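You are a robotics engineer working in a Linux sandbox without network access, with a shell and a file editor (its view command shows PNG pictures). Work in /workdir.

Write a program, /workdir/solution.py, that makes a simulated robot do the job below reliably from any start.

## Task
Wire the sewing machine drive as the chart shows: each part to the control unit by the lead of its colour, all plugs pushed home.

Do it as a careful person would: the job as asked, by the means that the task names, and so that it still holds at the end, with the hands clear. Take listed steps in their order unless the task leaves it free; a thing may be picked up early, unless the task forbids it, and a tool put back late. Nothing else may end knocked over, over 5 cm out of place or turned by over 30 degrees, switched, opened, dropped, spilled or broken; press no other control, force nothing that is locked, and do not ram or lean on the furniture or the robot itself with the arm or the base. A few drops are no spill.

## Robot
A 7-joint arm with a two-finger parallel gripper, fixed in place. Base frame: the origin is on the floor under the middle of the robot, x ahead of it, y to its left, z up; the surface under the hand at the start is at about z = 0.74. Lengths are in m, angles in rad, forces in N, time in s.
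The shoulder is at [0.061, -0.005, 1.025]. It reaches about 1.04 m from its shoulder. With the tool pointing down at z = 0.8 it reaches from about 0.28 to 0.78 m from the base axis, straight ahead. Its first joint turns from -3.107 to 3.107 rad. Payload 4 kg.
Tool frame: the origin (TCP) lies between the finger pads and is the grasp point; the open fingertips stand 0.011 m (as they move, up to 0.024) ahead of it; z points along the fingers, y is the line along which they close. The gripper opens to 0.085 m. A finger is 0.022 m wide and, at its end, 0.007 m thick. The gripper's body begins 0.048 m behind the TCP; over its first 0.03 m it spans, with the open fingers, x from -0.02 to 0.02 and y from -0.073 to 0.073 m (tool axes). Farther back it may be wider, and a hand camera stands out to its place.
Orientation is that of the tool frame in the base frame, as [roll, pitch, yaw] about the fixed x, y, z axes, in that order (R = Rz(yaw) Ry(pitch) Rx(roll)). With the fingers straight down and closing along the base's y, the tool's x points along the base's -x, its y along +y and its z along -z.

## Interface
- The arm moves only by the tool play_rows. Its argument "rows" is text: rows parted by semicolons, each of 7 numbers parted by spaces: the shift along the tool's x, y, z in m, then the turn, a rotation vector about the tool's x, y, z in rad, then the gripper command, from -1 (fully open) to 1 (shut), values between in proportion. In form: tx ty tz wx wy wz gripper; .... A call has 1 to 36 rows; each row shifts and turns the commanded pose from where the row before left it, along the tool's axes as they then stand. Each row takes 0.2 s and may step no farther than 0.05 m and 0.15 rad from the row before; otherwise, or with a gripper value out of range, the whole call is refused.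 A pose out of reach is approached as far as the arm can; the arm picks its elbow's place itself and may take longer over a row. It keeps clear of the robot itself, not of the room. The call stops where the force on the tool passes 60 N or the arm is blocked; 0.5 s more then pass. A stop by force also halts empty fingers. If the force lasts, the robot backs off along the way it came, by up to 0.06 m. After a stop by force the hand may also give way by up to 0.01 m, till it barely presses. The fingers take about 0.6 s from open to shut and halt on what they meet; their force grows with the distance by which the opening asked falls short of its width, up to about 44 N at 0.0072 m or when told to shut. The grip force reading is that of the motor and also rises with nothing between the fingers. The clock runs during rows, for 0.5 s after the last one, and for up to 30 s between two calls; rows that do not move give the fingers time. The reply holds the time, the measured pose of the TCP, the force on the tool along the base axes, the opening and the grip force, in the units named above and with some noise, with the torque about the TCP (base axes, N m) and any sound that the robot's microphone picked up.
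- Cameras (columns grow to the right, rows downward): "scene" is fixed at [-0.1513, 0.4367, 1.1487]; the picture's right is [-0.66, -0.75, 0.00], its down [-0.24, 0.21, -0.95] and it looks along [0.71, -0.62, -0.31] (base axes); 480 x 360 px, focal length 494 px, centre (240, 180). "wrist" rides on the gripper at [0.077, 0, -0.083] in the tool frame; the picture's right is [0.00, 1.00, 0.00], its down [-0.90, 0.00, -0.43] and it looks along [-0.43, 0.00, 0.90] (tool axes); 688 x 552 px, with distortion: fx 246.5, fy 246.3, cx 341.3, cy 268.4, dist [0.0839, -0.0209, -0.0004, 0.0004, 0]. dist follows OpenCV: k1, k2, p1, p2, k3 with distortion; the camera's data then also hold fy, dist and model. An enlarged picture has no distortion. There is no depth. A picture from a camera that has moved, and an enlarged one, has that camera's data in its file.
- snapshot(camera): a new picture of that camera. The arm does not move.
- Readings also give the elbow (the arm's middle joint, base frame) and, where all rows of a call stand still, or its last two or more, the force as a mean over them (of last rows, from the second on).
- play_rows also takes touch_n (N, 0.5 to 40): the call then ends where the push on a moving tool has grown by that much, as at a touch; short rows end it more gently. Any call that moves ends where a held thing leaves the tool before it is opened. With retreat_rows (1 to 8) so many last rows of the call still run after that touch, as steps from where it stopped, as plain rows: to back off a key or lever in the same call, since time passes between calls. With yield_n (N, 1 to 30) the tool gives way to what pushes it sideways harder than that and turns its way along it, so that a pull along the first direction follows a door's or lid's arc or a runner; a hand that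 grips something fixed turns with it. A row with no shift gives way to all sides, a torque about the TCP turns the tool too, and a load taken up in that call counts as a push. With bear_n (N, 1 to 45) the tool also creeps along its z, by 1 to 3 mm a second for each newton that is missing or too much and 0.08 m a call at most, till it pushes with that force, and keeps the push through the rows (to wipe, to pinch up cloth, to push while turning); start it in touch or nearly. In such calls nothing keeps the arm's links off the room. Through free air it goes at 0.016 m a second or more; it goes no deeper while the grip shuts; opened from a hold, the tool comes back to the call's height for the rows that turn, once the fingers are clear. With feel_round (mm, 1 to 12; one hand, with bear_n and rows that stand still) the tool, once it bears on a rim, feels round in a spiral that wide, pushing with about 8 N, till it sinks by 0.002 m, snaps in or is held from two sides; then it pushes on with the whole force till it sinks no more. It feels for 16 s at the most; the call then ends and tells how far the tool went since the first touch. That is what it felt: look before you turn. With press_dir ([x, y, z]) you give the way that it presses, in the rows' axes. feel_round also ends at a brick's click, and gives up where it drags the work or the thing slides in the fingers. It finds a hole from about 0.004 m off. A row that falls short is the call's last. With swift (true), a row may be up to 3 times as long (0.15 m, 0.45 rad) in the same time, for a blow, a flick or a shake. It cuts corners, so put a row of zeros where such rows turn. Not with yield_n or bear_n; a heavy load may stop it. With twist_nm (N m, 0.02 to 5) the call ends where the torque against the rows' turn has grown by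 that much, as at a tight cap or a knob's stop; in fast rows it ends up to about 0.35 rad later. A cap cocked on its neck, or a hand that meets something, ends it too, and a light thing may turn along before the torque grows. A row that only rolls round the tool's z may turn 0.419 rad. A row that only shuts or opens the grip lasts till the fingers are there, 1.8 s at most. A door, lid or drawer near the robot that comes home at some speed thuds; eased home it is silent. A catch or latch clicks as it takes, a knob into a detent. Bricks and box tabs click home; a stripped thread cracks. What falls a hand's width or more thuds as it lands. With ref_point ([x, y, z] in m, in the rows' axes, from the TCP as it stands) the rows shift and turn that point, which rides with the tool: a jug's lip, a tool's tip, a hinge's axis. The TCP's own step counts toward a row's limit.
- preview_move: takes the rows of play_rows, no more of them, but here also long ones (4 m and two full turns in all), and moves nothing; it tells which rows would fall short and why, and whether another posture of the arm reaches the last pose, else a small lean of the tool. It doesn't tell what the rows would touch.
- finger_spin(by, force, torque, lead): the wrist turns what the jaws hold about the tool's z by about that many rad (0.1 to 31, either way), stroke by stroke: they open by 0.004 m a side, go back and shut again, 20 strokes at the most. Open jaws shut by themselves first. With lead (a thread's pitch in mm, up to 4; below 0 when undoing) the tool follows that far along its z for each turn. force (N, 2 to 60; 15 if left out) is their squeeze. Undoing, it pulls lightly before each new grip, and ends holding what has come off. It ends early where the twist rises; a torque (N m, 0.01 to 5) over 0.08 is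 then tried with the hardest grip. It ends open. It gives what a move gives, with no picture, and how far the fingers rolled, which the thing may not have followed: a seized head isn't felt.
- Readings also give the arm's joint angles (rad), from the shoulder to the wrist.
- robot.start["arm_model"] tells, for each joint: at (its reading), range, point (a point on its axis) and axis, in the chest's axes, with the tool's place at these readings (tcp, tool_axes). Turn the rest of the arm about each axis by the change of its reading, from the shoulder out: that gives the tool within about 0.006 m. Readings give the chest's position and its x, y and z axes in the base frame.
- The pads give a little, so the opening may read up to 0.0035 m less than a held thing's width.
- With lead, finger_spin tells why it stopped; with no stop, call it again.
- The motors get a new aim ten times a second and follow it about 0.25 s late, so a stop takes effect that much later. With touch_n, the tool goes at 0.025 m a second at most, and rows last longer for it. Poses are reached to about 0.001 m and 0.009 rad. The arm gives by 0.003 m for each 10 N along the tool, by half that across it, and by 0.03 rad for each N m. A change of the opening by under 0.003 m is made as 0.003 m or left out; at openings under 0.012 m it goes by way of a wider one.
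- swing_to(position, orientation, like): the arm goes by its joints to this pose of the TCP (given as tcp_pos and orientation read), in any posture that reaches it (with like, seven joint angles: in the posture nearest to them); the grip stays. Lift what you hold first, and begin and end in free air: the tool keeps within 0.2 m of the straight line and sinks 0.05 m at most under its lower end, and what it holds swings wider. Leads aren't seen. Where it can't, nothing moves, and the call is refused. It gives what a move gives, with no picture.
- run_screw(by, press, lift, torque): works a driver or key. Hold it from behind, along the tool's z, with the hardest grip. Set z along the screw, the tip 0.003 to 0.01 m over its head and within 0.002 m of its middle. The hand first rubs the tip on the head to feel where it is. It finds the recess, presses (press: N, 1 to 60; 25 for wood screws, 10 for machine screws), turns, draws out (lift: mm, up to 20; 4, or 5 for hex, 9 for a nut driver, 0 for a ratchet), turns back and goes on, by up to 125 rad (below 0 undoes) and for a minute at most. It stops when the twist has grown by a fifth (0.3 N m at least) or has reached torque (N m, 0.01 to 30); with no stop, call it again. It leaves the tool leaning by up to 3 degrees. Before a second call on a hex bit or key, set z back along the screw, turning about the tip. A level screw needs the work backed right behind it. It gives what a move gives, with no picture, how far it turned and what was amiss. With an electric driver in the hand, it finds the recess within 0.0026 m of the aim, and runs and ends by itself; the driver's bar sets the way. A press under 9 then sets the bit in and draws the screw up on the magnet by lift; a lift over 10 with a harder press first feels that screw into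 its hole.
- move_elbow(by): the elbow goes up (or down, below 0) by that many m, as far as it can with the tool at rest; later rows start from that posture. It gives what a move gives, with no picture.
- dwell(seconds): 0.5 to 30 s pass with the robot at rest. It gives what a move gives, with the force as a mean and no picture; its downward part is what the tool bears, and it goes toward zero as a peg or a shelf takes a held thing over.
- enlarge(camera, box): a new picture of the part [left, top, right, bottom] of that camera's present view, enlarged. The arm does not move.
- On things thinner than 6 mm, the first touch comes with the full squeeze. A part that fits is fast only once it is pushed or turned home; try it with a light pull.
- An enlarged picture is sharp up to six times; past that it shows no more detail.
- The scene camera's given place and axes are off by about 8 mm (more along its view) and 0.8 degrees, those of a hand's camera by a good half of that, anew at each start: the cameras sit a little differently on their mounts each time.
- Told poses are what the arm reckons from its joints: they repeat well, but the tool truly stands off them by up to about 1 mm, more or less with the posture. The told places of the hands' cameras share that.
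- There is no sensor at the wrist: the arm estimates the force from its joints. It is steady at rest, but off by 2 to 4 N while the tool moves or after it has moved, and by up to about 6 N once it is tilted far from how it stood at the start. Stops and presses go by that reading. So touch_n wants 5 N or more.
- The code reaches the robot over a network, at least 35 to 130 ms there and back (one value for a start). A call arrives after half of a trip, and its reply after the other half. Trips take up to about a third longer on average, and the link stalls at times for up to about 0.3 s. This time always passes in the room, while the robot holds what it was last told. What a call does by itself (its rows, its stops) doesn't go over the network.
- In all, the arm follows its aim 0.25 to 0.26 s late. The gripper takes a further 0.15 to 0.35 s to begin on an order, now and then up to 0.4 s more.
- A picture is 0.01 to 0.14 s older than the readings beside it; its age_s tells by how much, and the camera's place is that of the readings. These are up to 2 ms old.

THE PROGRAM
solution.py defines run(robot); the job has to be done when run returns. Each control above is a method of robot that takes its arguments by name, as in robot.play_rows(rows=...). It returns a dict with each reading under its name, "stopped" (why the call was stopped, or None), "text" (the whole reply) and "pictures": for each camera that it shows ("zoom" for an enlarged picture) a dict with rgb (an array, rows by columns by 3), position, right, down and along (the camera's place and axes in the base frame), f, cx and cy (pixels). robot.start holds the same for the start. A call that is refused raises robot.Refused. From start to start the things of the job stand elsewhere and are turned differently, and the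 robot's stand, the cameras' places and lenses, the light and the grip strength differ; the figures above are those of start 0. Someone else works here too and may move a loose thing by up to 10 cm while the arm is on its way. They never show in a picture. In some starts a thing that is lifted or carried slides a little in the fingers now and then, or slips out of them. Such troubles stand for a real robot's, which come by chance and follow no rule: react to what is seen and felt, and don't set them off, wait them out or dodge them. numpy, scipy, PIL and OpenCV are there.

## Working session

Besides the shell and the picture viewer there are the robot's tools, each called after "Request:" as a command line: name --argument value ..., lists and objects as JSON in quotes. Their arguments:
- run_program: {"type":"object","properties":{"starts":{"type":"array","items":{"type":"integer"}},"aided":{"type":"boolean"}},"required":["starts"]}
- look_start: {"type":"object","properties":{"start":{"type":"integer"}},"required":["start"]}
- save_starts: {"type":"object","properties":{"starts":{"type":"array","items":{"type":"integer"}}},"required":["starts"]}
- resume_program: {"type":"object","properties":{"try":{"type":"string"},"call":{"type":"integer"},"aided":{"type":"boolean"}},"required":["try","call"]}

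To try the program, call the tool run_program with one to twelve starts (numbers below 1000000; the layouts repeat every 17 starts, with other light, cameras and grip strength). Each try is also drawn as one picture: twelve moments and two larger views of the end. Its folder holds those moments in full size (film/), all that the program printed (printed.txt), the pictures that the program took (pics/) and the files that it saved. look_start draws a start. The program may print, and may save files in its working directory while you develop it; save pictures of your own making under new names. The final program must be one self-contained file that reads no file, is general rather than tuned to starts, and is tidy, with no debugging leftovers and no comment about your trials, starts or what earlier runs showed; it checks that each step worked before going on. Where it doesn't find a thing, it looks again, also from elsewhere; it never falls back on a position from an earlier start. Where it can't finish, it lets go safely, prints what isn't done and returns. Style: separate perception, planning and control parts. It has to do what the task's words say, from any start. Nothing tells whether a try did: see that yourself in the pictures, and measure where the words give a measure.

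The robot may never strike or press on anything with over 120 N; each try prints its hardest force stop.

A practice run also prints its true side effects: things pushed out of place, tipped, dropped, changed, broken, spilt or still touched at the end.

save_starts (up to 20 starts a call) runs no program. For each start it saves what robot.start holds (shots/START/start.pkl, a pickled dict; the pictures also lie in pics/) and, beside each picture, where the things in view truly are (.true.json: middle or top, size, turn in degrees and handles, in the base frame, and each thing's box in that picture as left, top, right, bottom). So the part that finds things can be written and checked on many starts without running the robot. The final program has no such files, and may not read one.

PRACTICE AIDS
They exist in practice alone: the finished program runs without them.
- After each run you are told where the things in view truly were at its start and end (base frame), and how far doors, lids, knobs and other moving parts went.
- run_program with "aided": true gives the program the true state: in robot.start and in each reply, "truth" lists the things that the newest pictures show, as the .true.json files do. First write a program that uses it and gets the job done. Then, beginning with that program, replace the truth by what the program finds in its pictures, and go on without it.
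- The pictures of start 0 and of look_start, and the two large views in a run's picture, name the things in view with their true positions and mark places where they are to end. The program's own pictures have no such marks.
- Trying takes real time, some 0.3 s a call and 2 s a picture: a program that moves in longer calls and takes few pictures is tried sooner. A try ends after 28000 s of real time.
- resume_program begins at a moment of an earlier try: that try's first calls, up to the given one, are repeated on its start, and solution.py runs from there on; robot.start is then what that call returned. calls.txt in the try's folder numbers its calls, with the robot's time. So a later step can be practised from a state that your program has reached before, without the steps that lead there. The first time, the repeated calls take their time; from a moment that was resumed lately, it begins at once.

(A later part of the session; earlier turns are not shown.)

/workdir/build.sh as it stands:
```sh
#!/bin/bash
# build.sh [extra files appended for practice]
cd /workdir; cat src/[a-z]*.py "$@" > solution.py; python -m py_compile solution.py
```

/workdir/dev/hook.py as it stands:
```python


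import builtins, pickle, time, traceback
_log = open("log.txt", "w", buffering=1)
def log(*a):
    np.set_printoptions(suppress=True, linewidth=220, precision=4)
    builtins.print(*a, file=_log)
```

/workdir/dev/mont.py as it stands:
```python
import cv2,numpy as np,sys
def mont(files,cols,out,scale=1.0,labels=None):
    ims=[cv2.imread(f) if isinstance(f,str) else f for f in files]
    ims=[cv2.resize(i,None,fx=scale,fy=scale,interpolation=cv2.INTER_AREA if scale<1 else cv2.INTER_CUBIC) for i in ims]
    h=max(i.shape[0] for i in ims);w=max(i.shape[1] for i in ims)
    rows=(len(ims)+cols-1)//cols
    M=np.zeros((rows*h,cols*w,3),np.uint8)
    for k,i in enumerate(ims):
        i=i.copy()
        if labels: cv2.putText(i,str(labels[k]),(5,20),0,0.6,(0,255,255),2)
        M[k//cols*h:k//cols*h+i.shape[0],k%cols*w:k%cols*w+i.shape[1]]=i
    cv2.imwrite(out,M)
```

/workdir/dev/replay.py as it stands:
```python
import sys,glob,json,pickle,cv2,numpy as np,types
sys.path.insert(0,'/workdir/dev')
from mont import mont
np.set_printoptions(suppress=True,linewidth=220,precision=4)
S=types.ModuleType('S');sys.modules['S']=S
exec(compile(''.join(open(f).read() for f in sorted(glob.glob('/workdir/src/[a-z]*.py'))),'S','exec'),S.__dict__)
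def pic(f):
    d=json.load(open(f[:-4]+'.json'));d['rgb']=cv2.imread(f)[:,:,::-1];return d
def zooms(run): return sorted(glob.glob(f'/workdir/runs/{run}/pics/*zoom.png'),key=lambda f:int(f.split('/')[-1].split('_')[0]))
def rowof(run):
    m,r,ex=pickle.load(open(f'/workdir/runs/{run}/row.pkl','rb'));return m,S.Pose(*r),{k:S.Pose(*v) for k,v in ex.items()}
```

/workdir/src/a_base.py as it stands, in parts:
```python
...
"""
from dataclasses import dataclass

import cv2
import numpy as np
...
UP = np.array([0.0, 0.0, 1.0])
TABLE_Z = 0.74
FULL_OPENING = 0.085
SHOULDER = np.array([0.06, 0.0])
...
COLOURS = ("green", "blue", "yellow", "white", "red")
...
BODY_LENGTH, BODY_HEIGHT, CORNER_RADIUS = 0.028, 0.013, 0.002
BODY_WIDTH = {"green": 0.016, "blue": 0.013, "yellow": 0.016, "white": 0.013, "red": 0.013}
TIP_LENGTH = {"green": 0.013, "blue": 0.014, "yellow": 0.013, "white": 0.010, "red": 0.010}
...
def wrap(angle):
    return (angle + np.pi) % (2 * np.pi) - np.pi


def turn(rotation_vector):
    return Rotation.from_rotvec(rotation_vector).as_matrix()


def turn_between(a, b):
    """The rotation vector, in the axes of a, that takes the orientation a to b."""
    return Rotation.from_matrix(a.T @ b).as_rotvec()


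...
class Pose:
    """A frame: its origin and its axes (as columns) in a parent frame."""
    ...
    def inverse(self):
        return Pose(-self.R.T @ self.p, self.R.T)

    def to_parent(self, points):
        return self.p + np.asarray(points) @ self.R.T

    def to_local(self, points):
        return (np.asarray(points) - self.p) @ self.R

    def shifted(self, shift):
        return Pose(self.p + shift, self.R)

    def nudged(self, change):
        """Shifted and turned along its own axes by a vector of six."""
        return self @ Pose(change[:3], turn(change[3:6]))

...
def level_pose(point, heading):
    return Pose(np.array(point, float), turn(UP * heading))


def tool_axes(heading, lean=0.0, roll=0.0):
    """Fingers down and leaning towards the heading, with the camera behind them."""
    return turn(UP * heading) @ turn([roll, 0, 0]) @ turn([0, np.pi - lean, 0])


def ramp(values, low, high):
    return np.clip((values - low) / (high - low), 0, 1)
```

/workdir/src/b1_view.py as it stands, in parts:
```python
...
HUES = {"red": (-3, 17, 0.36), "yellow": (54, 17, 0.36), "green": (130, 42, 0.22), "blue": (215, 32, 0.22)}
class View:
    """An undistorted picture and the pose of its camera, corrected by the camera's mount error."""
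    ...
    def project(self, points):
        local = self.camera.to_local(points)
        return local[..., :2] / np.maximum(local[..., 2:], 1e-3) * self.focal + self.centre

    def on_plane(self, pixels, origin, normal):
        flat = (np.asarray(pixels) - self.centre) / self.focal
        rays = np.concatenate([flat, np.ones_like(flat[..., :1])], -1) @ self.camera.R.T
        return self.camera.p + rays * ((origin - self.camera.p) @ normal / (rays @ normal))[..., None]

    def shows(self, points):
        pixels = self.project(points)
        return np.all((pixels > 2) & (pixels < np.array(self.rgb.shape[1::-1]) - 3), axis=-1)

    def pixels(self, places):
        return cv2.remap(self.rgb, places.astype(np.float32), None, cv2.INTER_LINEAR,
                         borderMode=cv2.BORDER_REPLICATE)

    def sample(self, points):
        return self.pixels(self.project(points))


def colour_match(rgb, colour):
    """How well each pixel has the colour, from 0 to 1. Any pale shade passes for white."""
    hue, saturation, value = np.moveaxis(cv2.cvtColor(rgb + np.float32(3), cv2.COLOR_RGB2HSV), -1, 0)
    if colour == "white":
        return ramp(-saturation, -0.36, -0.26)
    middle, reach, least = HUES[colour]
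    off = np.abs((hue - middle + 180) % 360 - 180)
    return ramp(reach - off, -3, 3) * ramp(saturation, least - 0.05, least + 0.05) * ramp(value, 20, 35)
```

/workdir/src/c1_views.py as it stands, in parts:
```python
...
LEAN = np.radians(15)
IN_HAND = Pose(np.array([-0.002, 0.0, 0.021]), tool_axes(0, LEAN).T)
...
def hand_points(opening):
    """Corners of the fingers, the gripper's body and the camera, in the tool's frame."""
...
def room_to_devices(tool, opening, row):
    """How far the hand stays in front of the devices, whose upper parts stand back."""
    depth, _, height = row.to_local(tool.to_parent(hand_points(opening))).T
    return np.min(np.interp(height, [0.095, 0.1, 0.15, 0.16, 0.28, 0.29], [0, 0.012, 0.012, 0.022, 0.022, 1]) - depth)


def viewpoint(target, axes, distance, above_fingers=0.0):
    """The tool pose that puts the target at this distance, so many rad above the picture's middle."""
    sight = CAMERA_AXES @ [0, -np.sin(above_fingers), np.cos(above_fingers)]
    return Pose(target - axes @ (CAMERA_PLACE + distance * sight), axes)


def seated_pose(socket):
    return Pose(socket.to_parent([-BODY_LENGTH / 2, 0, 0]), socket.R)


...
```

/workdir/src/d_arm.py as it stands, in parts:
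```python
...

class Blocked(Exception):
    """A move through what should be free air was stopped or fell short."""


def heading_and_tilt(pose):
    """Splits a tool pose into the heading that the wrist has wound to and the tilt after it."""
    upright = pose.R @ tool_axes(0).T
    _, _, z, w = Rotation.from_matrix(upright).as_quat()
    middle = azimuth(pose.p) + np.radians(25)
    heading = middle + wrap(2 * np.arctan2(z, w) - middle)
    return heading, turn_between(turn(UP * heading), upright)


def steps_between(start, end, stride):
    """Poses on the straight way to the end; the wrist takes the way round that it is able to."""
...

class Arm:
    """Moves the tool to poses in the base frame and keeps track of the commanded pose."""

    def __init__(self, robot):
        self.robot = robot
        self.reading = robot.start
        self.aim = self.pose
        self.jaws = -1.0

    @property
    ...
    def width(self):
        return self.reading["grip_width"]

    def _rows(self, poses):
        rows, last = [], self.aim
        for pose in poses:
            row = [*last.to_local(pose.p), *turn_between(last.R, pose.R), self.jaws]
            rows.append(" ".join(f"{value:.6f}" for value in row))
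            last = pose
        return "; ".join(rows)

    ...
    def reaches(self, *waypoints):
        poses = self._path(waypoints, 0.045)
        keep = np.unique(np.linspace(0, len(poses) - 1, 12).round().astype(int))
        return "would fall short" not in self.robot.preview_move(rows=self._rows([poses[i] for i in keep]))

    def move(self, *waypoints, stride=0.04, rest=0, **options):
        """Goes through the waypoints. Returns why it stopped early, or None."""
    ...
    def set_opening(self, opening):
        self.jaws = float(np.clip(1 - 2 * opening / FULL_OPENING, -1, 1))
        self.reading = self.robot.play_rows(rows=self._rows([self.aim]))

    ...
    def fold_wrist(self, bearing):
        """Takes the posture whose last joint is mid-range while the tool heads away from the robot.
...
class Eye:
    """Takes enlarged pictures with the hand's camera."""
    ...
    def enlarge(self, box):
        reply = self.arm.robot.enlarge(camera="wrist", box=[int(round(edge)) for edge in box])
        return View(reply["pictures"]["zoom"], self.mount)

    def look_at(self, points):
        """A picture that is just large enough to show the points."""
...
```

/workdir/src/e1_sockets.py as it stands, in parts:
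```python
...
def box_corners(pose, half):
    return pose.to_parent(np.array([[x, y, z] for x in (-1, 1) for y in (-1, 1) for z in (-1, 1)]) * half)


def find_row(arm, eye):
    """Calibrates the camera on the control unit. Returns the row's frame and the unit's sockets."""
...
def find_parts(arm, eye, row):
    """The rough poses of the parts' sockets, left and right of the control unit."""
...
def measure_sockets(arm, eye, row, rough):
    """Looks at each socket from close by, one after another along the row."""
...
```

```bash
cd /workdir; python - <<'E'
s=open('src/b1_view.py').read()
s=s.replace('''    def pixels(self, places):
        return cv2.remap(self.rgb, places.astype(np.float32), None, cv2.INTER_LINEAR,
                         borderMode=cv2.BORDER_REPLICATE)

    def sample(self, points):
        return self.pixels(self.project(points))
''','''    def sample(self, points, layer=None):
        return read_pixels(self.rgb if layer is None else layer, self.project(points))

    @cached_property
    def bare(self):
        """Where the picture shows the brown table top."""
        hue, saturation, value = hsv(self.rgb)
        brown = (hue > 14) & (hue < 40) & (saturation > 0.12) & (value > 20)
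        return (brown & (saturation > 0.55 * np.median(np.append(saturation[brown], 0.3)))).astype(np.float32)

    @cached_property
    def leads(self):
        """For each colour, where the picture shows it. White is told from the table close by."""
        spread = 0.015 * self.focal / max(self.camera.p[2] - TABLE_Z, 0.1) / 8

        def smooth(layer):
            small = cv2.GaussianBlur(cv2.resize(layer, None, fx=1 / 8, fy=1 / 8, interpolation=cv2.INTER_AREA),
                                     (0, 0), spread)
            return cv2.resize(small + 0.02 * small.mean(), layer.shape[::-1]) + 1e-6

        saturation, blue = hsv(self.rgb)[1], self.rgb[..., 2]
        table_saturation, table_blue = (smooth(layer * self.bare) / smooth(self.bare) for layer in (saturation, blue))
        brighter = (blue - table_blue) / np.clip(255 - table_blue, 10, table_blue + 10)
        layers = {colour: colour_match(self.rgb, colour) for colour in HUES}
        layers["white"] = (ramp(1 - saturation / table_saturation, 0.2, 0.4) * ramp(brighter, 0.3, 0.55)
                           * (1 - np.max(list(layers.values()), 0)))
        return layers


def read_pixels(layer, places):
    rows = places.reshape(-1, places.shape[-2], 2).astype(np.float32)
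    parts = [cv2.remap(layer, rows[first:first + 30000], None, cv2.INTER_LINEAR, borderMode=cv2.BORDER_REPLICATE)
             for first in range(0, len(rows), 30000)]
    return np.concatenate(parts).reshape(places.shape[:-1] + layer.shape[2:])


def hsv(rgb):
    return np.moveaxis(cv2.cvtColor(rgb + np.float32(3), cv2.COLOR_RGB2HSV), -1, 0)
''')
s=s.replace('''np.moveaxis(cv2.cvtColor(rgb + np.float32(3), cv2.COLOR_RGB2HSV), -1, 0)
    if colour''','''hsv(rgb)
    if colour''')
open('src/b1_view.py','w').write(s)
s=open('src/a_base.py').read()
s=s.replace('from dataclasses import dataclass\n','from dataclasses import dataclass\nfrom functools import cache, cached_property\n')
open('src/a_base.py','w').write(s)
E
cat > src/b3_plugs.py <<'E'


# --------------------------------------------------------------------------------------------
# Perception: the plugs
#
# A plug's pose lies in the middle of its body, with x towards the tip and y along its width.
# --------------------------------------------------------------------------------------------

def plug_likeness(view, colour, centres, headings):
    """For each centre and heading, how much the picture looks like a plug that lies there."""
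    own = view.leads[colour]
    maybe = np.maximum(own, 0.5 * np.max([view.leads[other] for other in COLOURS if other != colour], 0))
    end, side = BODY_LENGTH / 2, BODY_WIDTH[colour] / 2
    axes = Rotation.from_rotvec(headings[:, None] * UP).as_matrix()

    def look(layer, places, height=0.0):
        offsets = np.einsum("hij,pj->hpi", axes, [[x, y, height] for x, y in places])
        return view.sample(centres[:, None, None] + offsets, layer)

    def beyond(places):
        return np.minimum(look(own, places, BODY_HEIGHT / 2), look(own, places, -BODY_HEIGHT / 2)).mean(-1)

    body = look(maybe, [(x, y * (side - 0.0015)) for x in np.linspace(-0.012, 0.012, 5) for y in (-1, 0, 1)])
    tail = look(maybe, [(-end - back, 0) for back in (0.004, 0.009, 0.015)])
    flanks = beyond([(x, y * (side + 0.002)) for x in (-0.01, 0, 0.01) for y in (-1, 1)])
    front = beyond([(end + 0.002, -0.005), (end + 0.002, 0.005), (end + 0.016, 0)])
    shoulders = beyond([(-end - 0.004, y * 0.0065) for y in (-1, 1)])
    return body.mean(-1) + 0.4 * tail.mean(-1) - 0.5 * flanks - 0.5 * front - 0.3 * shoulders


def spot_plugs(view, colour, grid, most=3):
    """Likeness and rough pose of the plugs on a level grid of points 1 mm apart, best first."""
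    thick = cv2.blur(view.sample(grid, view.leads[colour]) * view.shows(grid), (11, 11))[::2, ::2]
    order = np.argsort(-thick, axis=None)[:min(1500, (thick > 0.5).sum())]
    if not len(order):
        return []
    centres = grid[::2, ::2].reshape(-1, 3)[order]
    headings = np.radians(np.arange(0, 360, 7.5))
    likeness = plug_likeness(view, colour, centres, headings)
    plugs = []
    while len(plugs) < most and likeness.max() > 0.85:
        place, way = np.unravel_index(likeness.argmax(), likeness.shape)
        plug = level_pose(centres[place], headings[way])
        plugs.append((likeness.max(), plug))
        along, across, _ = np.abs(plug.to_local(centres)).T
        likeness[(along < 0.024) & (across < 0.0105)] = 0
    return plugs


def level_grid(frame, xs, ys, height=BODY_HEIGHT / 2):
    """Points 1 mm apart in the ranges of a level frame, at this height above the table."""
    x, y = np.meshgrid(np.arange(*xs, 0.001), np.arange(*ys, 0.001), indexing="ij")
    return frame.to_parent(np.stack([x, y, np.full_like(x, TABLE_Z + height - frame.p[2])], -1))


@cache
def plug_surface(colour):
    """Points on the rounded body and on the cone behind it."""
    quarter = np.linspace(0, np.pi / 2, 4)
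    corner = np.array([[np.cos(a) * np.cos(b), np.sin(a) * np.cos(b), np.sin(b)] for a in quarter for b in quarter])
    half = np.array([BODY_LENGTH, BODY_WIDTH[colour], BODY_HEIGHT]) / 2
    body = ((half - CORNER_RADIUS + CORNER_RADIUS * corner) * CORNERS[:, None]).reshape(-1, 3)
    cone = [[-half[0] - back, radius * np.cos(a), radius * np.sin(a)]
            for back, radius in zip((0, CONE_LENGTH), CONE_RADII) for a in np.radians(np.arange(0, 360, 15))]
    return body, np.array(cone)


def outline(view, colour, plug):
    """Points of the plug, in its own frame, on its outline in this view, and the outward normals there."""
    parts = plug_surface(colour)
    pixels = [view.project(plug.to_parent(part)).astype(np.float32) for part in parts]
    hulls = [cv2.convexHull(part, returnPoints=False)[:, 0] for part in pixels]
    points, normals = [], []
    for this, other in ((0, 1), (1, 0)):
        ring = np.append(hulls[this], hulls[this][0])
        sides = np.diff(pixels[this][ring], axis=0)
        lengths = np.linalg.norm(sides, axis=1) + 1e-6
        marks = np.append(0, np.cumsum(lengths))
        for mark in np.linspace(0, marks[-1], (80, 30)[this], endpoint=False):
            i = np.searchsorted(marks, mark, "right") - 1
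            share = (mark - marks[i]) / lengths[i]
            pixel = pixels[this][ring[i]] + share * sides[i]
            if cv2.pointPolygonTest(pixels[other][hulls[other]], pixel.tolist(), True) < -2:
                points.append((1 - share) * parts[this][ring[i]] + share * parts[this][ring[i + 1]])
                normals.append(sides[i, ::-1] * [1, -1] / lengths[i])
    return np.array(points), np.array(normals)


def match_outline(view, colour, plug, reach):
    """Looks across the outline for the place where the plug's colour ends."""
    points, normals = outline(view, colour, plug)
    pixels = view.project(plug.to_parent(points))
    scale = view.focal / view.camera.to_local(plug.p)[2]
    step = max(0.35, 0.00006 * scale)
    offsets = np.arange(-reach * scale / step - 8, reach * scale / step + 9) * step
    lines = pixels[:, None] + offsets[None, :, None] * normals[:, None]
    shifts = [normals[:, None, ::-1] * [1, -1] * 3 * step * k for k in (-1, 0, 1)]
    rgb, match = (np.mean([read_pixels(layer, lines + shift) for shift in shifts], 0)
                  for layer in (view.rgb, view.leads[colour]))
    change = np.linalg.norm(gaussian_filter1d(rgb, 2, axis=1, order=1), axis=2)
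    strength = change[:, 8:-8] * np.clip(match[:, 2:-14] - match[:, 14:-2], 0, 1)
    window = strength.argmax(1)[:, None] + np.arange(3, 14)
    weights = np.take_along_axis(change, window, 1)
    weights = np.clip(weights - 0.5 * weights.max(1, keepdims=True), 1e-9, None)
    edges = pixels + normals * ((weights * offsets[window]).sum(1) / weights.sum(1))[:, None]
    found = (strength.max(1) > 0.8) & view.shows(plug.to_parent(points))
    return points[found], normals[found] / scale, edges[found], len(points)


def fit_plug(views, colour, guess, slack, reaches=(0.003, 0.0015, 0.0008, 0.0004)):
    """The pose whose outline fits the views, and the least share of the outline that a view bears out.

    slack tells how far the pose is likely to be from the guess, along and about the guess's axes.
    """
    change = np.zeros(6)
    for reach in reaches:
        matches = [match_outline(view, colour, guess.nudged(change), reach) for view in views]

        def gaps(x):
            plug = guess.nudged(x)
            return [((view.project(plug.to_parent(points)) - edges) * normals).sum(1)
                    for view, (points, normals, edges, _) in zip(views, matches)]

        def errors(x):
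            misfit = np.concatenate(gaps(x)) / (0.2 * reach)
            return np.append(np.sign(misfit) * np.sqrt(np.log1p(misfit ** 2)), x / slack)

        change = least_squares(errors, change, x_scale=np.array([1, 1, 1, 70, 70, 70]) * 0.001, max_nfev=15).x
    support = min(np.sum(np.abs(gap) < 0.00035) / match[3] for gap, match in zip(gaps(change), matches))
    return guess.nudged(change), support
E
python - <<'E'
s=open('/workdir/src/a_base.py').read()
s=s.replace('TABLE_Z = 0.74\n','CORNERS = np.array([[x, y, z] for x in (-1, 1) for y in (-1, 1) for z in (-1, 1)])\nTABLE_Z = 0.74\n')
open('/workdir/src/a_base.py','w').write(s)
s=open('/workdir/src/e1_sockets.py').read()
s=s.replace('np.array([[x, y, z] for x in (-1, 1) for y in (-1, 1) for z in (-1, 1)]) * half','CORNERS * half')
open('/workdir/src/e1_sockets.py','w').write(s)
E
cat >> dev/replay.py <<'E'
def truth(st):
    T={}
    for c in('wrist','scene'):
        for t in json.load(open(f'/workdir/shots/{st}/pics/000_{c}.true.json'))['things']:
            if 'plug' in t['name']: T[(t['name'].split()[0],tuple(t['centre']))]=t['yaw']+90
    return T
def draw(im,v,colour,plug,col=(255,255,0)):
    pts,_=S.outline(v,colour,plug)
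    for p in v.project(plug.to_parent(pts)): cv2.circle(im,tuple(np.round(p).astype(int)),1,col,-1)
def bgr(v): return np.ascontiguousarray(v.rgb[:,:,::-1].astype(np.uint8))
E
cat > dev/t5.py <<'E'
import sys,time;sys.path.insert(0,'dev')
from replay import *
ims=[]
for d,st in [('016_start1',1),('016_start8',8),('016_start29',29),('016_start0',0)]:
    m,row,ex=rowof(d);T=truth(st)
    for f in zooms(d)[-3:][::-1]:
        v=S.View(pic(f),m);t=time.time()
        grid=S.level_grid(row,(-0.36,0),(-0.6,0.6));im=bgr(v);out=[]
        for c in S.COLOURS:
            for sc,p in S.spot_plugs(v,c,grid):
                q,sup=S.fit_plug([v],c,p,np.array([.01,.01,.0003,.03,.03,.3]))
                k=min((k for k in T if k[0]==c),key=lambda k:np.linalg.norm(q.p-k[1]))
                e=q.to_local(np.array(k[1]))*1000
                out.append('%s %.2f %.2f (%.1f %.1f %.0f)'%(c[0],sc,sup,e[0]-(S.TIP_LENGTH[c]-.01)*500,e[1],np.degrees(S.wrap(q.heading-np.radians(T[k])))))
                draw(im,v,c,q)
        print(d,'%.1fs'%(time.time()-t),' | '.join(out))
        im[v.leads['white']>0.5]=(255,0,255)
        ims.append(im)
mont(ims[:9],3,'dev/m1.png',0.8)
E
python dev/t5.py
```

```text
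016_start1 0.5s g 1.40 0.78 (1.0 -0.9 0) | g 1.40 0.82 (0.7 0.1 1) | r 1.40 0.96 (0.7 0.1 -1) | r 1.40 0.96 (0.5 0.4 -0) | r 1.05 0.24 (-25.5 -5.4 179)
016_start1 0.5s b 1.40 0.80 (0.1 -0.4 -1) | b 1.32 0.76 (1.9 -0.5 -0) | w 1.40 0.97 (-1.7 0.7 -0) | w 1.39 0.97 (-1.0 0.9 -1) | w 0.92 0.15 (-17.8 -4.1 154) | r 1.40 0.87 (0.4 -1.3 0) | r 1.28 0.90 (0.2 -1.1 -0) | r 0.98 0.25 (-37.5 -5.5 178)
016_start1 0.3s y 1.40 0.91 (0.8 1.1 -1) | y 0.91 0.08 (9.0 -9.6 16)
016_start8 0.5s g 1.40 0.85 (-0.3 -0.5 0) | g 1.29 0.76 (-0.4 -0.7 -1) | g 0.88 0.19 (-20.8 0.4 177) | w 1.00 0.17 (366.4 -222.9 176) | r 1.40 0.63 (-0.7 0.4 -1) | r 1.40 0.83 (-0.5 0.2 -0) | r 0.96 0.27 (-22.8 -2.9 166)
016_start8 0.7s g 1.27 0.59 (4.6 -1.7 -0) | g 1.10 0.23 (-1.0 -1.5 -0) | b 1.40 0.77 (-0.6 -0.9 0) | b 1.40 0.70 (-0.4 -0.5 0) | y 1.40 0.88 (-0.1 1.0 -1) | y 1.39 0.93 (-0.3 0.8 -1) | y 0.97 0.29 (-194.8 38.6 -147) | w 1.40 0.45 (3.5 -2.9 -0) | w 1.38 0.82 (-0.6 0.3 -1) | w 0.94 0.31 (182.3 -172.5 168) | r 1.40 0.78 (0.6 -1.4 -0) | r 1.40 0.78 (0.4 -1.3 0) | r 1.02 0.17 (-35.5 5.9 -163)
016_start8 0.4s y 0.92 0.09 (-205.2 43.8 -147) | y 0.90 0.07 (130.9 -37.9 34) | y 0.90 0.26 (-191.9 32.1 -149) | w 1.40 0.79 (-0.7 0.5 2) | w 1.38 0.83 (0.2 0.4 0) | w 0.87 0.23 (218.2 174.0 -13)
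016_start29 0.6s g 1.32 0.48 (-0.6 1.2 -3) | g 1.30 0.69 (0.1 0.1 -1) | b 1.40 0.87 (-1.0 0.1 1) | b 1.20 0.46 (-1.8 -0.2 -179) | b 1.04 0.21 (-20.6 3.4 -161) | w 0.98 0.23 (-466.4 218.7 -32) | w 0.94 0.10 (335.2 351.5 75) | w 0.94 0.07 (-176.2 71.8 -30) | r 1.04 0.25 (-40.4 5.2 179) | r 0.98 0.31 (63.8 5.4 -0) | r 0.97 0.11 (170.8 -10.2 9)
016_start29 0.7s g 1.31 0.48 (-2.4 -2.5 -0) | g 1.30 0.63 (1.2 -2.5 -1) | b 1.40 0.86 (-1.5 -3.6 -0) | b 1.40 0.90 (-0.2 -3.5 0) | y 1.40 0.81 (0.9 2.0 0) | y 1.40 0.62 (0.9 1.9 0) | w 1.40 0.61 (1.7 1.1 -0) | w 1.40 0.70 (1.0 0.5 -0) | w 1.03 0.18 (-23.3 -2.1 -170) | r 1.40 0.83 (-0.0 -2.9 -1) | r 1.40 0.82 (0.4 -3.2 -1) | r 1.05 0.22 (-52.9 6.0 -172)
016_start29 0.3s w 1.40 0.86 (3.0 3.4 -1) | w 1.39 0.82 (2.2 2.7 0) | w 0.88 0.20 (-24.1 -6.2 168)
016_start0 0.5s g 1.40 0.85 (0.2 -0.6 -0) | g 1.40 0.82 (1.2 -0.3 -0) | b 1.09 0.12 (-11.0 1.6 -172) | r 1.40 0.83 (0.4 -1.3 -1) | r 1.40 0.82 (0.2 -0.7 -1) | r 1.07 0.12 (144.0 95.7 -42)
016_start0 0.7s g 1.40 0.62 (3.8 -1.2 0) | g 1.40 0.65 (4.6 0.1 0) | b 1.40 0.85 (0.5 0.3 -1) | b 1.40 0.58 (-0.2 0.1 0) | y 1.40 0.93 (-0.2 0.7 0) | y 1.40 0.89 (-0.0 0.6 -1) | w 1.40 0.42 (2.8 -2.5 0) | w 1.37 0.47 (-1.0 0.4 -2) | w 0.93 0.21 (-20.2 4.2 176) | r 1.40 0.81 (-1.0 -0.4 0) | r 1.40 0.53 (-0.7 -1.1 1) | r 1.04 0.14 (-62.9 -23.1 144)
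016_start0 0.3s w 1.40 0.62 (-0.6 0.7 1) | w 1.39 0.59 (-0.2 0.4 1) | w 0.98 0.16 (-18.3 3.2 -159)
```

View /workdir/dev/m1.png

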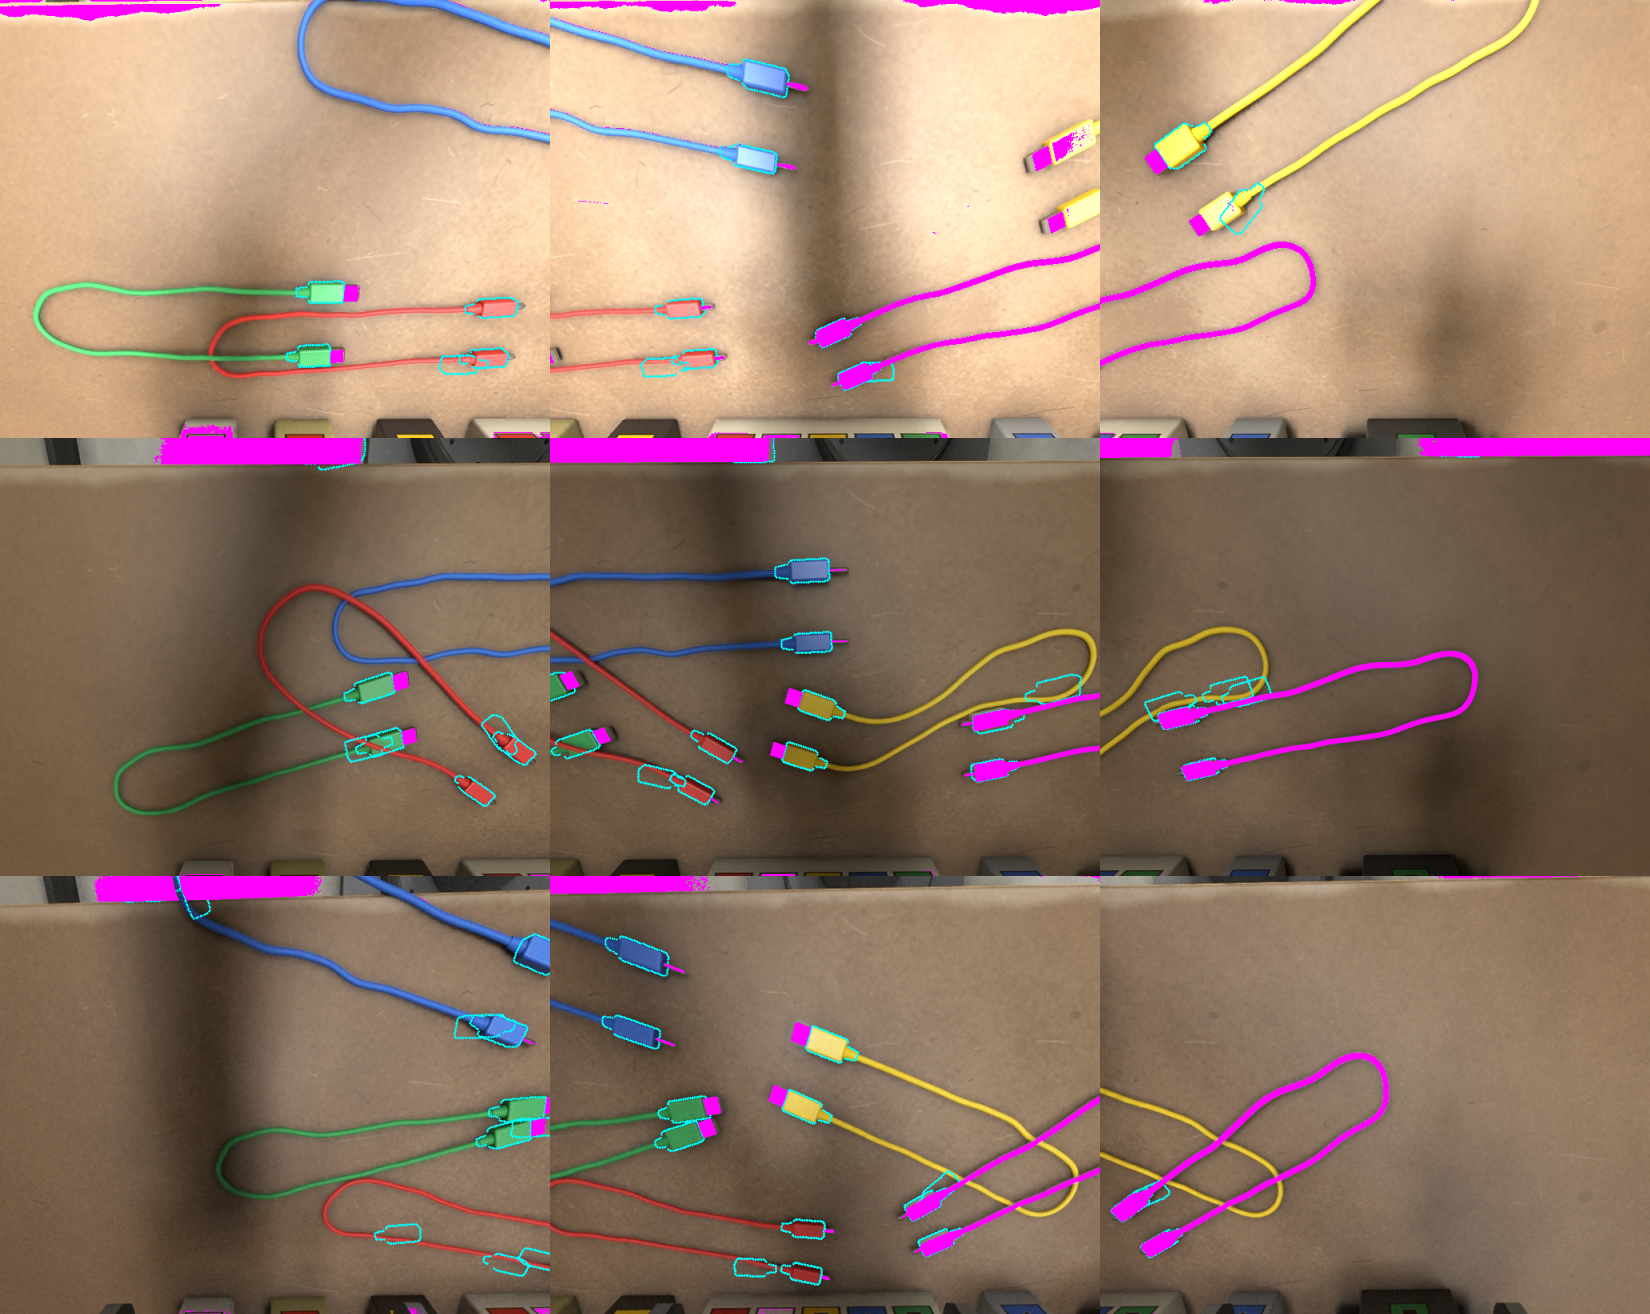

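```bash
cd /workdir; python - <<'E'
s=open('src/b1_view.py').read()
s=s.replace('''        spread = 0.015 * self.focal / max(self.camera.p[2] - TABLE_Z, 0.1) / 8
''','''        scale = self.focal / max(self.camera.p[2] - TABLE_Z, 0.1)
''').replace("(0, 0), spread)","(0, 0), 0.015 * scale / 8)")
s=s.replace('''        layers = {colour: colour_match(self.rgb, colour) for colour in HUES}
''','''        glare = ramp(np.sort(self.rgb, 2)[..., 1], 235, 248)
        square = np.ones((int(0.006 * scale) * 2 + 1,) * 2, np.uint8)
        layers = {colour: colour_match(self.rgb, colour) for colour in HUES}
        for colour, layer in layers.items():
            layers[colour] = np.maximum(layer, glare * cv2.morphologyEx(layer, cv2.MORPH_CLOSE, square))
''')
open('src/b1_view.py','w').write(s)
E
cat >> src/b3_plugs.py <<'E'


def plug_near(view, colour, guess, radius=0.035):
    """The rough pose of the plug that this view shows nearest to the guess, or None."""
    grid = level_grid(level_pose(guess.p, guess.heading), (-radius, radius), (-radius, radius), guess.p[2] - TABLE_Z)
    rated = [(np.linalg.norm(plug.p - guess.p) + 0.01 * abs(wrap(plug.heading - guess.heading)) - 0.06 * likeness, i, plug)
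             for i, (likeness, plug) in enumerate(spot_plugs(view, colour, grid)) if likeness > 1.0]
    return min(rated)[2] if rated else None


def crossing_point(views, points):
    """The point nearest to the lines of sight through these points."""
    sights = [(point - view.camera.p) / np.linalg.norm(point - view.camera.p) for view, point in zip(views, points)]
    across = [np.eye(3) - np.outer(sight, sight) for sight in sights]
    return np.linalg.solve(sum(across), sum(matrix @ point for matrix, point in zip(across, points)))


def measure_plug(views, colour, guess):
    """The full pose of a lying plug from two close views, or None if they don't agree on it."""
    rough = [plug_near(view, colour, guess) for view in views]
    starts = [guess.p]
    if None not in rough:
        starts.append(crossing_point(views, [plug.p for plug in rough]))
    rolls = (0, np.pi / 2) if BODY_WIDTH[colour] > BODY_HEIGHT else (0,)
    fits = [fit_plug(views, colour, Pose(start, guess.R @ turn([roll, 0, 0])), [0.01, 0.01, 0.004, 0.15, 0.15, 0.2])
            for start in starts for roll in rolls]
    plug, support = max(fits, key=lambda fit: fit[1])
    log("   measure", colour, [round(fit[1], 2) for fit in fits], plug.p, np.degrees(Rotation.from_matrix(plug.R).as_euler("xyz")).round(1))
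    return plug if support > 0.3 else None


def measure_held_plug(view, colour, tool, expected):
    """The pose of the plug in the tool's frame, or None."""
    slack = [0.01, 0.002, 0.005, 0.03, 0.2, 0.03]
    plug, support = fit_plug([view], colour, tool @ expected, slack, (0.003, 0.0015, 0.0008, 0.0004, 0.0003))
    if support < 0.6:
        starts = [(tool @ expected).nudged(np.array([x, 0, 0, 0, pitch, 0]))
                  for x in (-0.006, 0, 0.006) for pitch in (-0.25, 0, 0.25)]
        plug, support = max([(plug, support)] + [fit_plug([view], colour, start, slack) for start in starts],
                            key=lambda fit: fit[1])
    off = (tool @ expected).inverse() @ plug
    log("   held", round(support, 2), off.p * 1000, np.degrees(Rotation.from_matrix(off.R).as_euler("xyz")).round(1))
    return tool.inverse() @ plug if support > 0.35 else None


def measure_gap(view, colour, socket):
    """How far the plug in this socket stands out from home, or None if there is none."""
    slack = [0.01, 0.0004, 0.0002, 0.02, 0.01, 0.02]
    for out in (0, 0.005, 0.01):
        plug, support = fit_plug([view], colour, seated_pose(socket).shifted(-out * socket.R[:, 0]), slack)
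        log("   gap", out, round(support, 2), seated_pose(socket).to_local(plug.p) * 1000)
        if support > 0.35:
            return -seated_pose(socket).to_local(plug.p)[0]
    return None


class Survey:
    """A map of the table in front of the devices, with the loose plugs on it."""

    DEPTHS, SIDES = (-0.40, 0.0), (-0.65, 0.65)

    def __init__(self, views, row, filled):
        self.row = row
        self.grid = level_grid(row, self.DEPTHS, self.SIDES, 0.003)
        distances = [np.where(view.shows(self.grid), np.linalg.norm(self.grid - view.camera.p, axis=2), np.inf)
                     for view in views]
        nearest, seen = np.argmin(distances, 0), np.isfinite(np.min(distances, 0))

        def stitch(layers):
            return seen & (np.choose(nearest, [v.sample(self.grid, layer) for v, layer in zip(views, layers)]) > 0.5)

        self.bare = stitch([view.bare for view in views])
        self.leads = {colour: stitch([view.leads[colour] for view in views]) for colour in COLOURS}
        self.edge = self.DEPTHS[0] + 0.001 * np.argmax(self.bare.sum(1) > 0.5 * np.maximum(seen.sum(1), 200))
        self.plugs = {colour: self._plugs(views, colour, filled) for colour in COLOURS}

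    def _plugs(self, views, colour, filled):
        seated = [seated_pose(socket) for (name, _), socket in filled.items() if name == colour]
        grid = level_grid(self.row, (self.edge - 0.02, 0.0), self.SIDES)
        found = []
        for view in views if len(seated) < 2 else []:
            taken = [view.on_plane(view.project(plug.p), grid[0, 0], UP) for plug in seated]
            for likeness, rough in spot_plugs(view, colour, grid, 4):
                if likeness < 1.05 or any(np.linalg.norm(rough.p - place) < 0.03 for place in taken):
                    continue
                if view.shows(rough.to_parent(CORNERS * [0.025, 0.01, 0.007])).all():
                    plug, support = fit_plug([view], colour, rough, [0.01, 0.01, 0.0003, 0.03, 0.03, 0.3])
                    found.append((likeness + support, plug))
        plugs = []
        for rating, plug in sorted(found, key=lambda item: -item[0]):
            if rating > 1.45 and all(np.linalg.norm(plug.p - other.p) > 0.012 for other in plugs):
                plugs.append(level_pose(plug.p, plug.heading))
        return plugs[:2 - len(seated)]
E
cat > src/c2_grasp.py <<'E'


def clear_route(start, waypoints, opening, row):
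    """The way through the waypoints, pushed back wherever the hand would come near the devices."""
    poses = [start]
    for waypoint in waypoints:
        poses += steps_between(poses[-1], waypoint, 0.03)
    first, last = (room_to_devices(pose, opening, row) for pose in (start, poses[-1]))
    route = []
    for pose in poses[1:]:
        wanted = min(0.02, *(room + 0.3 * np.linalg.norm(pose.p - end.p) for room, end in ((first, start), (last, poses[-1]))))
        route.append(pose.shifted(row.R[:, 0] * min(0, room_to_devices(pose, opening, row) - wanted)))
    return route


def at_height(tool, height):
    """The pose, raised so that the tool stands at least this high above the table."""
    return tool.shifted(UP * max(0, TABLE_Z + height - tool.p[2]))


def survey_viewpoint(row, side):
    return viewpoint(row.to_parent([-0.17, side, 0]), tool_axes(row.heading), 0.34, 0.3)


@dataclass
class Grasp:
    tool: Pose
    opening: float
    cost: float
    fit_to_insert: bool


def clutter(view, colour, plug, tool, opening, width):
    """The area in mm^2 of other things under the fingertips and on their way in."""
    others = np.max([1 - view.bare, *view.leads.values()], 0)
    own = np.zeros(others.shape, np.uint8)
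    tip = CORNERS * [TIP_LENGTH[colour] / 2, 0.006, 0.005] + [(BODY_LENGTH + TIP_LENGTH[colour]) / 2, 0, 0]
    for part in (*plug_surface(colour), tip):
        cv2.fillConvexPoly(own, cv2.convexHull(view.project(plug.to_parent(part * [1, 1.15, 1])).astype(np.int32)), 1)
    foot = level_pose(tool.to_parent([0, 0, 0.024]), plug.heading)
    strips = [level_grid(foot, (-0.012, 0.0125), sorted((side * (width / 2 + 0.001), side * (opening / 2 + 0.008))),
                         plug.p[2] - TABLE_Z) for side in (-1, 1)]
    return sum(view.sample(strip, others * (1 - own)).sum() for strip in strips)


def plan_grasps(view, colour, plug, row):
    """Ways to grip the plug, best first. Only some of them let the hand put it into a socket."""
    on_side = abs(plug.R[2, 1]) > 0.7
    width = BODY_HEIGHT if on_side else BODY_WIDTH[colour]
    pitch = np.clip(-np.arcsin(plug.R[2, 0]), -0.2, 0.2)
    grasps = []
    for about, lean in ((0, LEAN), (0, 0.0), (np.pi, 0.0), (np.pi, LEAN)):
        axes = tool_axes(plug.heading + about, lean - pitch * np.cos(about))
        for shift in np.array([0, -3, -6, -9, -13, -17, -21, 5, 10, 15]) / 1000:
            direct = about == 0 and lean == LEAN and -0.0095 < shift <= 0 and not on_side
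            tool = Pose(plug.to_parent([shift, 0, 0]) - axes @ IN_HAND.p, axes)
            lowest = tool.to_parent(hand_points(width))[:, 2].min()
            tool = tool.shifted(UP * max(0, TABLE_Z + 0.0007 - lowest))
            for gap in (0.005, 0.0025):
                opening = width + 2 * gap
                if room_to_devices(tool, opening, row) > 0.001:
                    cost = (clutter(view, colour, plug, tool, opening, width) + 1500 * abs(shift)
                            + (0 if gap > 0.003 else 8) + (0 if direct else 60 + 5 * about))
                    grasps.append(Grasp(tool, opening, cost, direct))
    return sorted(grasps, key=lambda grasp: grasp.cost)


def free_place(survey, colour, plug, anchor):
    """A pose near by where the plug can lie with room for the fingers on both sides."""
    taken = ~survey.bare | np.any([layer for name, layer in survey.leads.items() if name != colour], 0)
    room = cv2.distanceTransform((~taken).astype(np.uint8), cv2.DIST_L2, 5) / 1000
    depth = survey.row.to_local(survey.grid)[..., 0]
    ahead, aside, _ = np.moveaxis(plug.to_local(survey.grid), -1, 0)
    cost = (np.hypot(ahead - 0.04, 1.5 * aside) + 6 * np.clip(0.03 - room, 0, None)
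            + 3 * np.clip(depth + 0.085, 0, None) + 3 * np.clip(survey.edge + 0.11 - depth, 0, None))
    if anchor is not None:
        cost += 10 * np.clip(np.linalg.norm(survey.grid - anchor.p, axis=2) - 0.36, 0, None)
    place = survey.grid.reshape(-1, 3)[cost.argmin()]
    off = wrap(plug.heading - survey.row.heading)
    return level_pose([*place[:2], TABLE_Z + BODY_HEIGHT / 2], plug.heading - np.clip(off - np.clip(off, -1.6, 1.6), -0.8, 0.8))


def next_step(survey, sockets, home, setbacks):
    """The socket to fill next and the plug to take for it, or None if no plug is in sight.

    A lead that has one end in is finished first. Otherwise the lead nearest to the devices comes
    next, as finished leads would cover it. Its outer plug goes to the socket that lies farther in
    the way it points, which keeps the cable's own bend and draws the other plug away from the edge.
    """
    row, steps = survey.row, []
    for colour in COLOURS:
        empty = [key for key in sockets if key[0] == colour and key not in home]
        plugs = sorted(survey.plugs[colour], key=lambda plug: row.to_local(plug.p)[0])
        if empty and plugs:
            leftward = plugs[0].R[:, 0] @ row.R[:, 1]
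            key = max(empty, key=lambda key: leftward * row.to_local(sockets[key].p)[1])
            rank = len(empty) - row.to_local(plugs[-1].p)[0] + 0.4 * setbacks[colour]
            steps.append((rank, key, plugs[0]))
    return min(steps, key=lambda step: step[0])[1:] if steps else None
E
python - <<'E'
s=open('/workdir/src/d_arm.py').read()
i=s.index('def heading_and_tilt');j=s.index('class Arm:')
geo=s[i:j]
s=s[:i]+s[j:]
s=s.replace('''class Blocked(Exception):
    """A move through what should be free air was stopped or fell short."""


''','')
s=s.replace('''        self.jaws = -1.0
''','''        self.opening = FULL_OPENING
''',1).replace('''    def _rows(self, poses):
        rows, last = [], self.aim
''','''    def _rows(self, poses):
        rows, last = [], self.aim
        jaws = 1 - 2 * self.opening / FULL_OPENING
''').replace("pose.R), self.jaws]","pose.R), jaws]").replace('''        self.jaws = float(np.clip(1 - 2 * opening / FULL_OPENING, -1, 1))
''','''        self.opening = opening
''')
open('/workdir/src/d_arm.py','w').write(s)
open('/workdir/src/a_base.py','a').write('\n\n'+geo.rstrip()+'\n')
E
cat > src/e2_job.py <<'E'


class Setback(Exception):
    """A step didn't work out. The hand lets go and the table is looked at anew."""


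class Wiring:
    """Fills the sockets one by one."""

    def __init__(self, arm, eye, row, sockets):
        self.arm, self.eye, self.row, self.sockets = arm, eye, row, sockets
        self.home = set()
        self.setbacks = dict.fromkeys(COLOURS, 0)
        self.holding = False

    # ---- moves

    def route(self, tool, height):
        start = self.arm.aim
        opening = BODY_HEIGHT if self.holding else self.arm.opening
        return clear_route(start, [at_height(start, height), at_height(tool, height), tool], opening, self.row)

    def travel(self, tool, height=0.11, rest=1):
        reason = self.arm.move(*self.route(tool, height), rest=rest)
        if reason:
            raise Setback(reason)

    def go(self, *waypoints, stride=0.02, rest=2):
        reason = self.arm.move(*waypoints, stride=stride, rest=rest)
        if reason:
            raise Setback(reason)

    # ---- looking

    def survey(self):
        sides = [-0.3, 0.0, 0.3]
        if self.row.to_local(self.arm.aim.p)[1] > 0:
            sides.reverse()
        views = []
        for side in sides:
            self.travel(survey_viewpoint(self.row, side), 0.2)
            views.append(self.eye.enlarge([150, 0, 538, 311]))
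        return Survey(views, self.row, {key: self.sockets[key] for key in self.home})

    def look_closely(self, colour, plug):
        """The plug's full pose and a view of it from straight above."""
        off = wrap(plug.heading - self.row.heading)
        views = []
        for lean, above, distance in ((0, 0.44, 0.19), (LEAN, 0.05, 0.2)):
            for heading in (plug.heading, self.row.heading + np.copysign(np.pi / 2, off), self.row.heading - np.copysign(np.pi / 2, off)):
                tool = viewpoint(plug.p, tool_axes(heading, lean), distance, above)
                if room_to_devices(tool, self.arm.opening, self.row) > 0.005 and self.arm.reaches(tool):
                    break
            else:
                tool = viewpoint(plug.p, tool_axes(self.row.heading, -0.1 + lean), 0.3, above)
            self.travel(tool, rest=2)
            views.append(self.eye.look_at(box_corners(plug, [0.045, 0.035, 0.005])))
            if len(views) == 1:
                found = plug_near(views[0], colour, plug)
                if found is None:
                    raise Setback("the plug is no longer where it was")
                plug = fit_plug(views, colour, found, [0.01, 0.01, 0.0005, 0.05, 0.05, 0.3])[0]
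                plug = level_pose(plug.p, plug.heading)
        plug = measure_plug(views, colour, plug)
        if plug is None:
            raise Setback("two views don't agree on the plug")
        return plug, views[0]

    def gap_at(self, key):
        socket = self.sockets[key]
        self.travel(viewpoint(seated_pose(socket).p, tool_axes(socket.heading, 0.1), 0.19, 0.05), 0.1, rest=2)
        return measure_gap(self.eye.look_at(box_corners(seated_pose(socket), [0.035, 0.025, 0.01])), key[0], socket)

    # ---- handling

    def pick(self, colour, plug, view):
        """Grips and lifts the plug. Returns the grasp."""
        for grasp in plan_grasps(view, colour, plug, self.row)[:24]:
            if self.arm.reaches(at_height(grasp.tool, 0.07), grasp.tool):
                break
        else:
            raise Setback("no way to grip the plug")
        log("   grasp cost %.0f direct %s opening %.3f" % (grasp.cost, grasp.fit_to_insert, grasp.opening), plug.to_local(grasp.tool.to_parent(IN_HAND.p)) * 1000)
        self.arm.opening = grasp.opening
        self.travel(grasp.tool.shifted(UP * 0.03), 0.09, rest=0)
        self.go(grasp.tool, stride=0.012)
        log("   down", self.arm.force, (self.arm.pose.p - grasp.tool.p) * 1000)
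        self.arm.set_opening(0.0)
        self.holding = True
        log("   width", self.arm.width, self.arm.force)
        if self.arm.width < 0.003 or self.arm.width > BODY_WIDTH[colour] + 0.0015:
            raise Setback(f"the fingers closed to {self.arm.width * 1000:.1f} mm")
        return grasp

    def release(self, opening):
        self.arm.set_opening(opening)
        self.holding = False
        self.arm.move(self.arm.aim.shifted(-0.035 * self.arm.aim.R[:, 2]), stride=0.015)

    def put_down(self, held, place):
        self.travel((place @ held.inverse()).shifted(UP * 0.001), 0.055)
        self.release(self.arm.width + 0.008)

    def present(self, key, held):
        """Brings the plug to just before the socket. Returns how it sits in the hand there."""
        colour, socket = key[0], self.sockets[key]
        before = seated_pose(socket).shifted(-(TIP_LENGTH[colour] + 0.022) * socket.R[:, 0])
        self.travel(before @ held.inverse(), CARRY_HEIGHT, rest=2)
        view = self.eye.look_at(box_corners(self.arm.pose @ held, [0.028, 0.012, 0.008]))
        held = measure_held_plug(view, colour, self.arm.pose, held)
        if held is None:
            raise Setback("the plug isn't in the fingers as it should be")
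        return held

    def push_home(self, key, held):
        """Pushes the plug in, step by step, and gives way to side forces. Tells whether it snapped."""
        arm, socket, tip = self.arm, self.sockets[key], TIP_LENGTH[key[0]]
        goal = seated_pose(socket) @ held.inverse()
        offset = np.array([-tip - 0.004, 0, 0])
        self.go(goal.shifted(socket.R @ offset))
        offset[1:] -= ((arm.pose.p - goal.p) @ socket.R)[1:]
        unloaded, snapped = arm.force, False
        offset[0] += 0.002
        for _ in range(16):
            offset[0] += 0.004
            self.go(goal.shifted(socket.R @ offset))
            force, place = (arm.force - unloaded) @ socket.R, (arm.pose.p - goal.p) @ socket.R
            log("     push", offset * 1000, place * 1000, force, "SNAP" if "snap" in arm.reading["text"] else "")
            if snapped or -force[0] > 44:
                break
            snapped = "snap" in arm.reading["text"]
            if -force[0] > 14 and place[0] < -tip + 0.0018:
                break
            offset[1:] += 0.0003 * (force[1:] - np.clip(force[1:], -2, 2))
        self.go(Pose(arm.pose.p, goal.R))
        log("     unloaded", (arm.force - unloaded) @ socket.R)
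        return snapped

    def fill(self, key, plug, survey):
        colour = key[0]
        plug, view = self.look_closely(colour, plug)
        grasp = self.pick(colour, plug, view)
        held = self.arm.pose.inverse() @ plug
        if not grasp.fit_to_insert:
            anchor = next((self.sockets[other] for other in self.home if other[0] == colour), None)
            self.put_down(held, free_place(survey, colour, plug, anchor))
            return
        held = self.present(key, Pose(held.p * [1, 0, 1], turn([0, turn_between(IN_HAND.R, held.R)[1], 0]) @ IN_HAND.R))
        snapped = self.push_home(key, held)
        self.release(0.026)
        gap = self.gap_at(key)
        log("   RESULT", key, snapped, gap)
        if gap is None:
            raise Setback("the plug isn't in its socket")
        self.home.add(key)

    def run(self):
        for _ in range(16):
            if len(self.home) == len(self.sockets):
                break
            survey = self.survey()
            log("survey t=%.0f edge %.3f" % (self.arm.reading["clock"], survey.edge), {c[0]: [(*(self.row.to_local(p.p)[:2] * 1000).round().astype(int).tolist(), round(np.degrees(wrap(p.heading - self.row.heading)))) for p in v] for c, v in survey.plugs.items() if v})
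            keep(survey)
            step = next_step(survey, self.sockets, self.home, self.setbacks)
            if step is None:
                break
            log("STEP", step[0])
            try:
                self.fill(*step, survey)
            except Setback as setback:
                log("   SETBACK", setback)
                self.setbacks[step[0][0]] += 1
                self.release(0.03)
        keep(self.survey())


CARRY_HEIGHT = 0.11


def run(robot):
    arm = Arm(robot)
    eye = Eye(arm)
    arm.fold_wrist(0.2)
    row, unit = find_row(arm, eye)
    parts = find_parts(arm, eye, row)
    rough = {(colour, end): socket for end, found in (("unit", unit), ("part", parts)) for colour, socket in found.items()}
    sockets = measure_sockets(arm, eye, row, rough)
    pickle.dump((eye.mount,(row.p,row.R),{k:(v.p,v.R) for k,v in sockets.items()}),open('row.pkl','wb'))
    log("mount", eye.mount, len(sockets), "sockets")
    wiring = Wiring(arm, eye, row, sockets)
    wiring.run()
    print(len(wiring.home), "home", wiring.setbacks)
E
cat >> dev/hook.py <<'E'
_n = [0, 0]
def keep(s):
    im = np.where(s.bare[..., None], np.uint8([60, 80, 100]), np.uint8([0, 0, 0]))
    for c, k in dict(white=(255, 255, 255), green=(0, 200, 0), blue=(255, 120, 40), yellow=(0, 230, 230), red=(40, 40, 255)).items():
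        im[s.leads[c]] = k
    for ps in s.plugs.values():
        for p in ps:
            q = [((s.row.to_local(p.to_parent([x, 0, 0]))[:2] - [s.DEPTHS[0], s.SIDES[0]]) * 1000)[::-1].astype(int).tolist() for x in (-0.01, 0.035)]
            cv2.arrowedLine(im, q[0], q[1], (255, 0, 255), 2)
    cv2.imwrite("map%02d.png" % _n[0], im[::-1, ::-1]); log("   map", _n[0]); _n[0] += 1
_enlarge = Eye.enlarge
_joints = open("joints.txt", "w", buffering=1)
def _enl(self, box):
    builtins.print(_n[1], *self.arm.reading["joint angles"], file=_joints)
    log("      [pic %d]" % _n[1]); _n[1] += 1
    return _enlarge(self, box)
Eye.enlarge = _enl
E
./build.sh dev/hook.py
```

```text
(no output)
```

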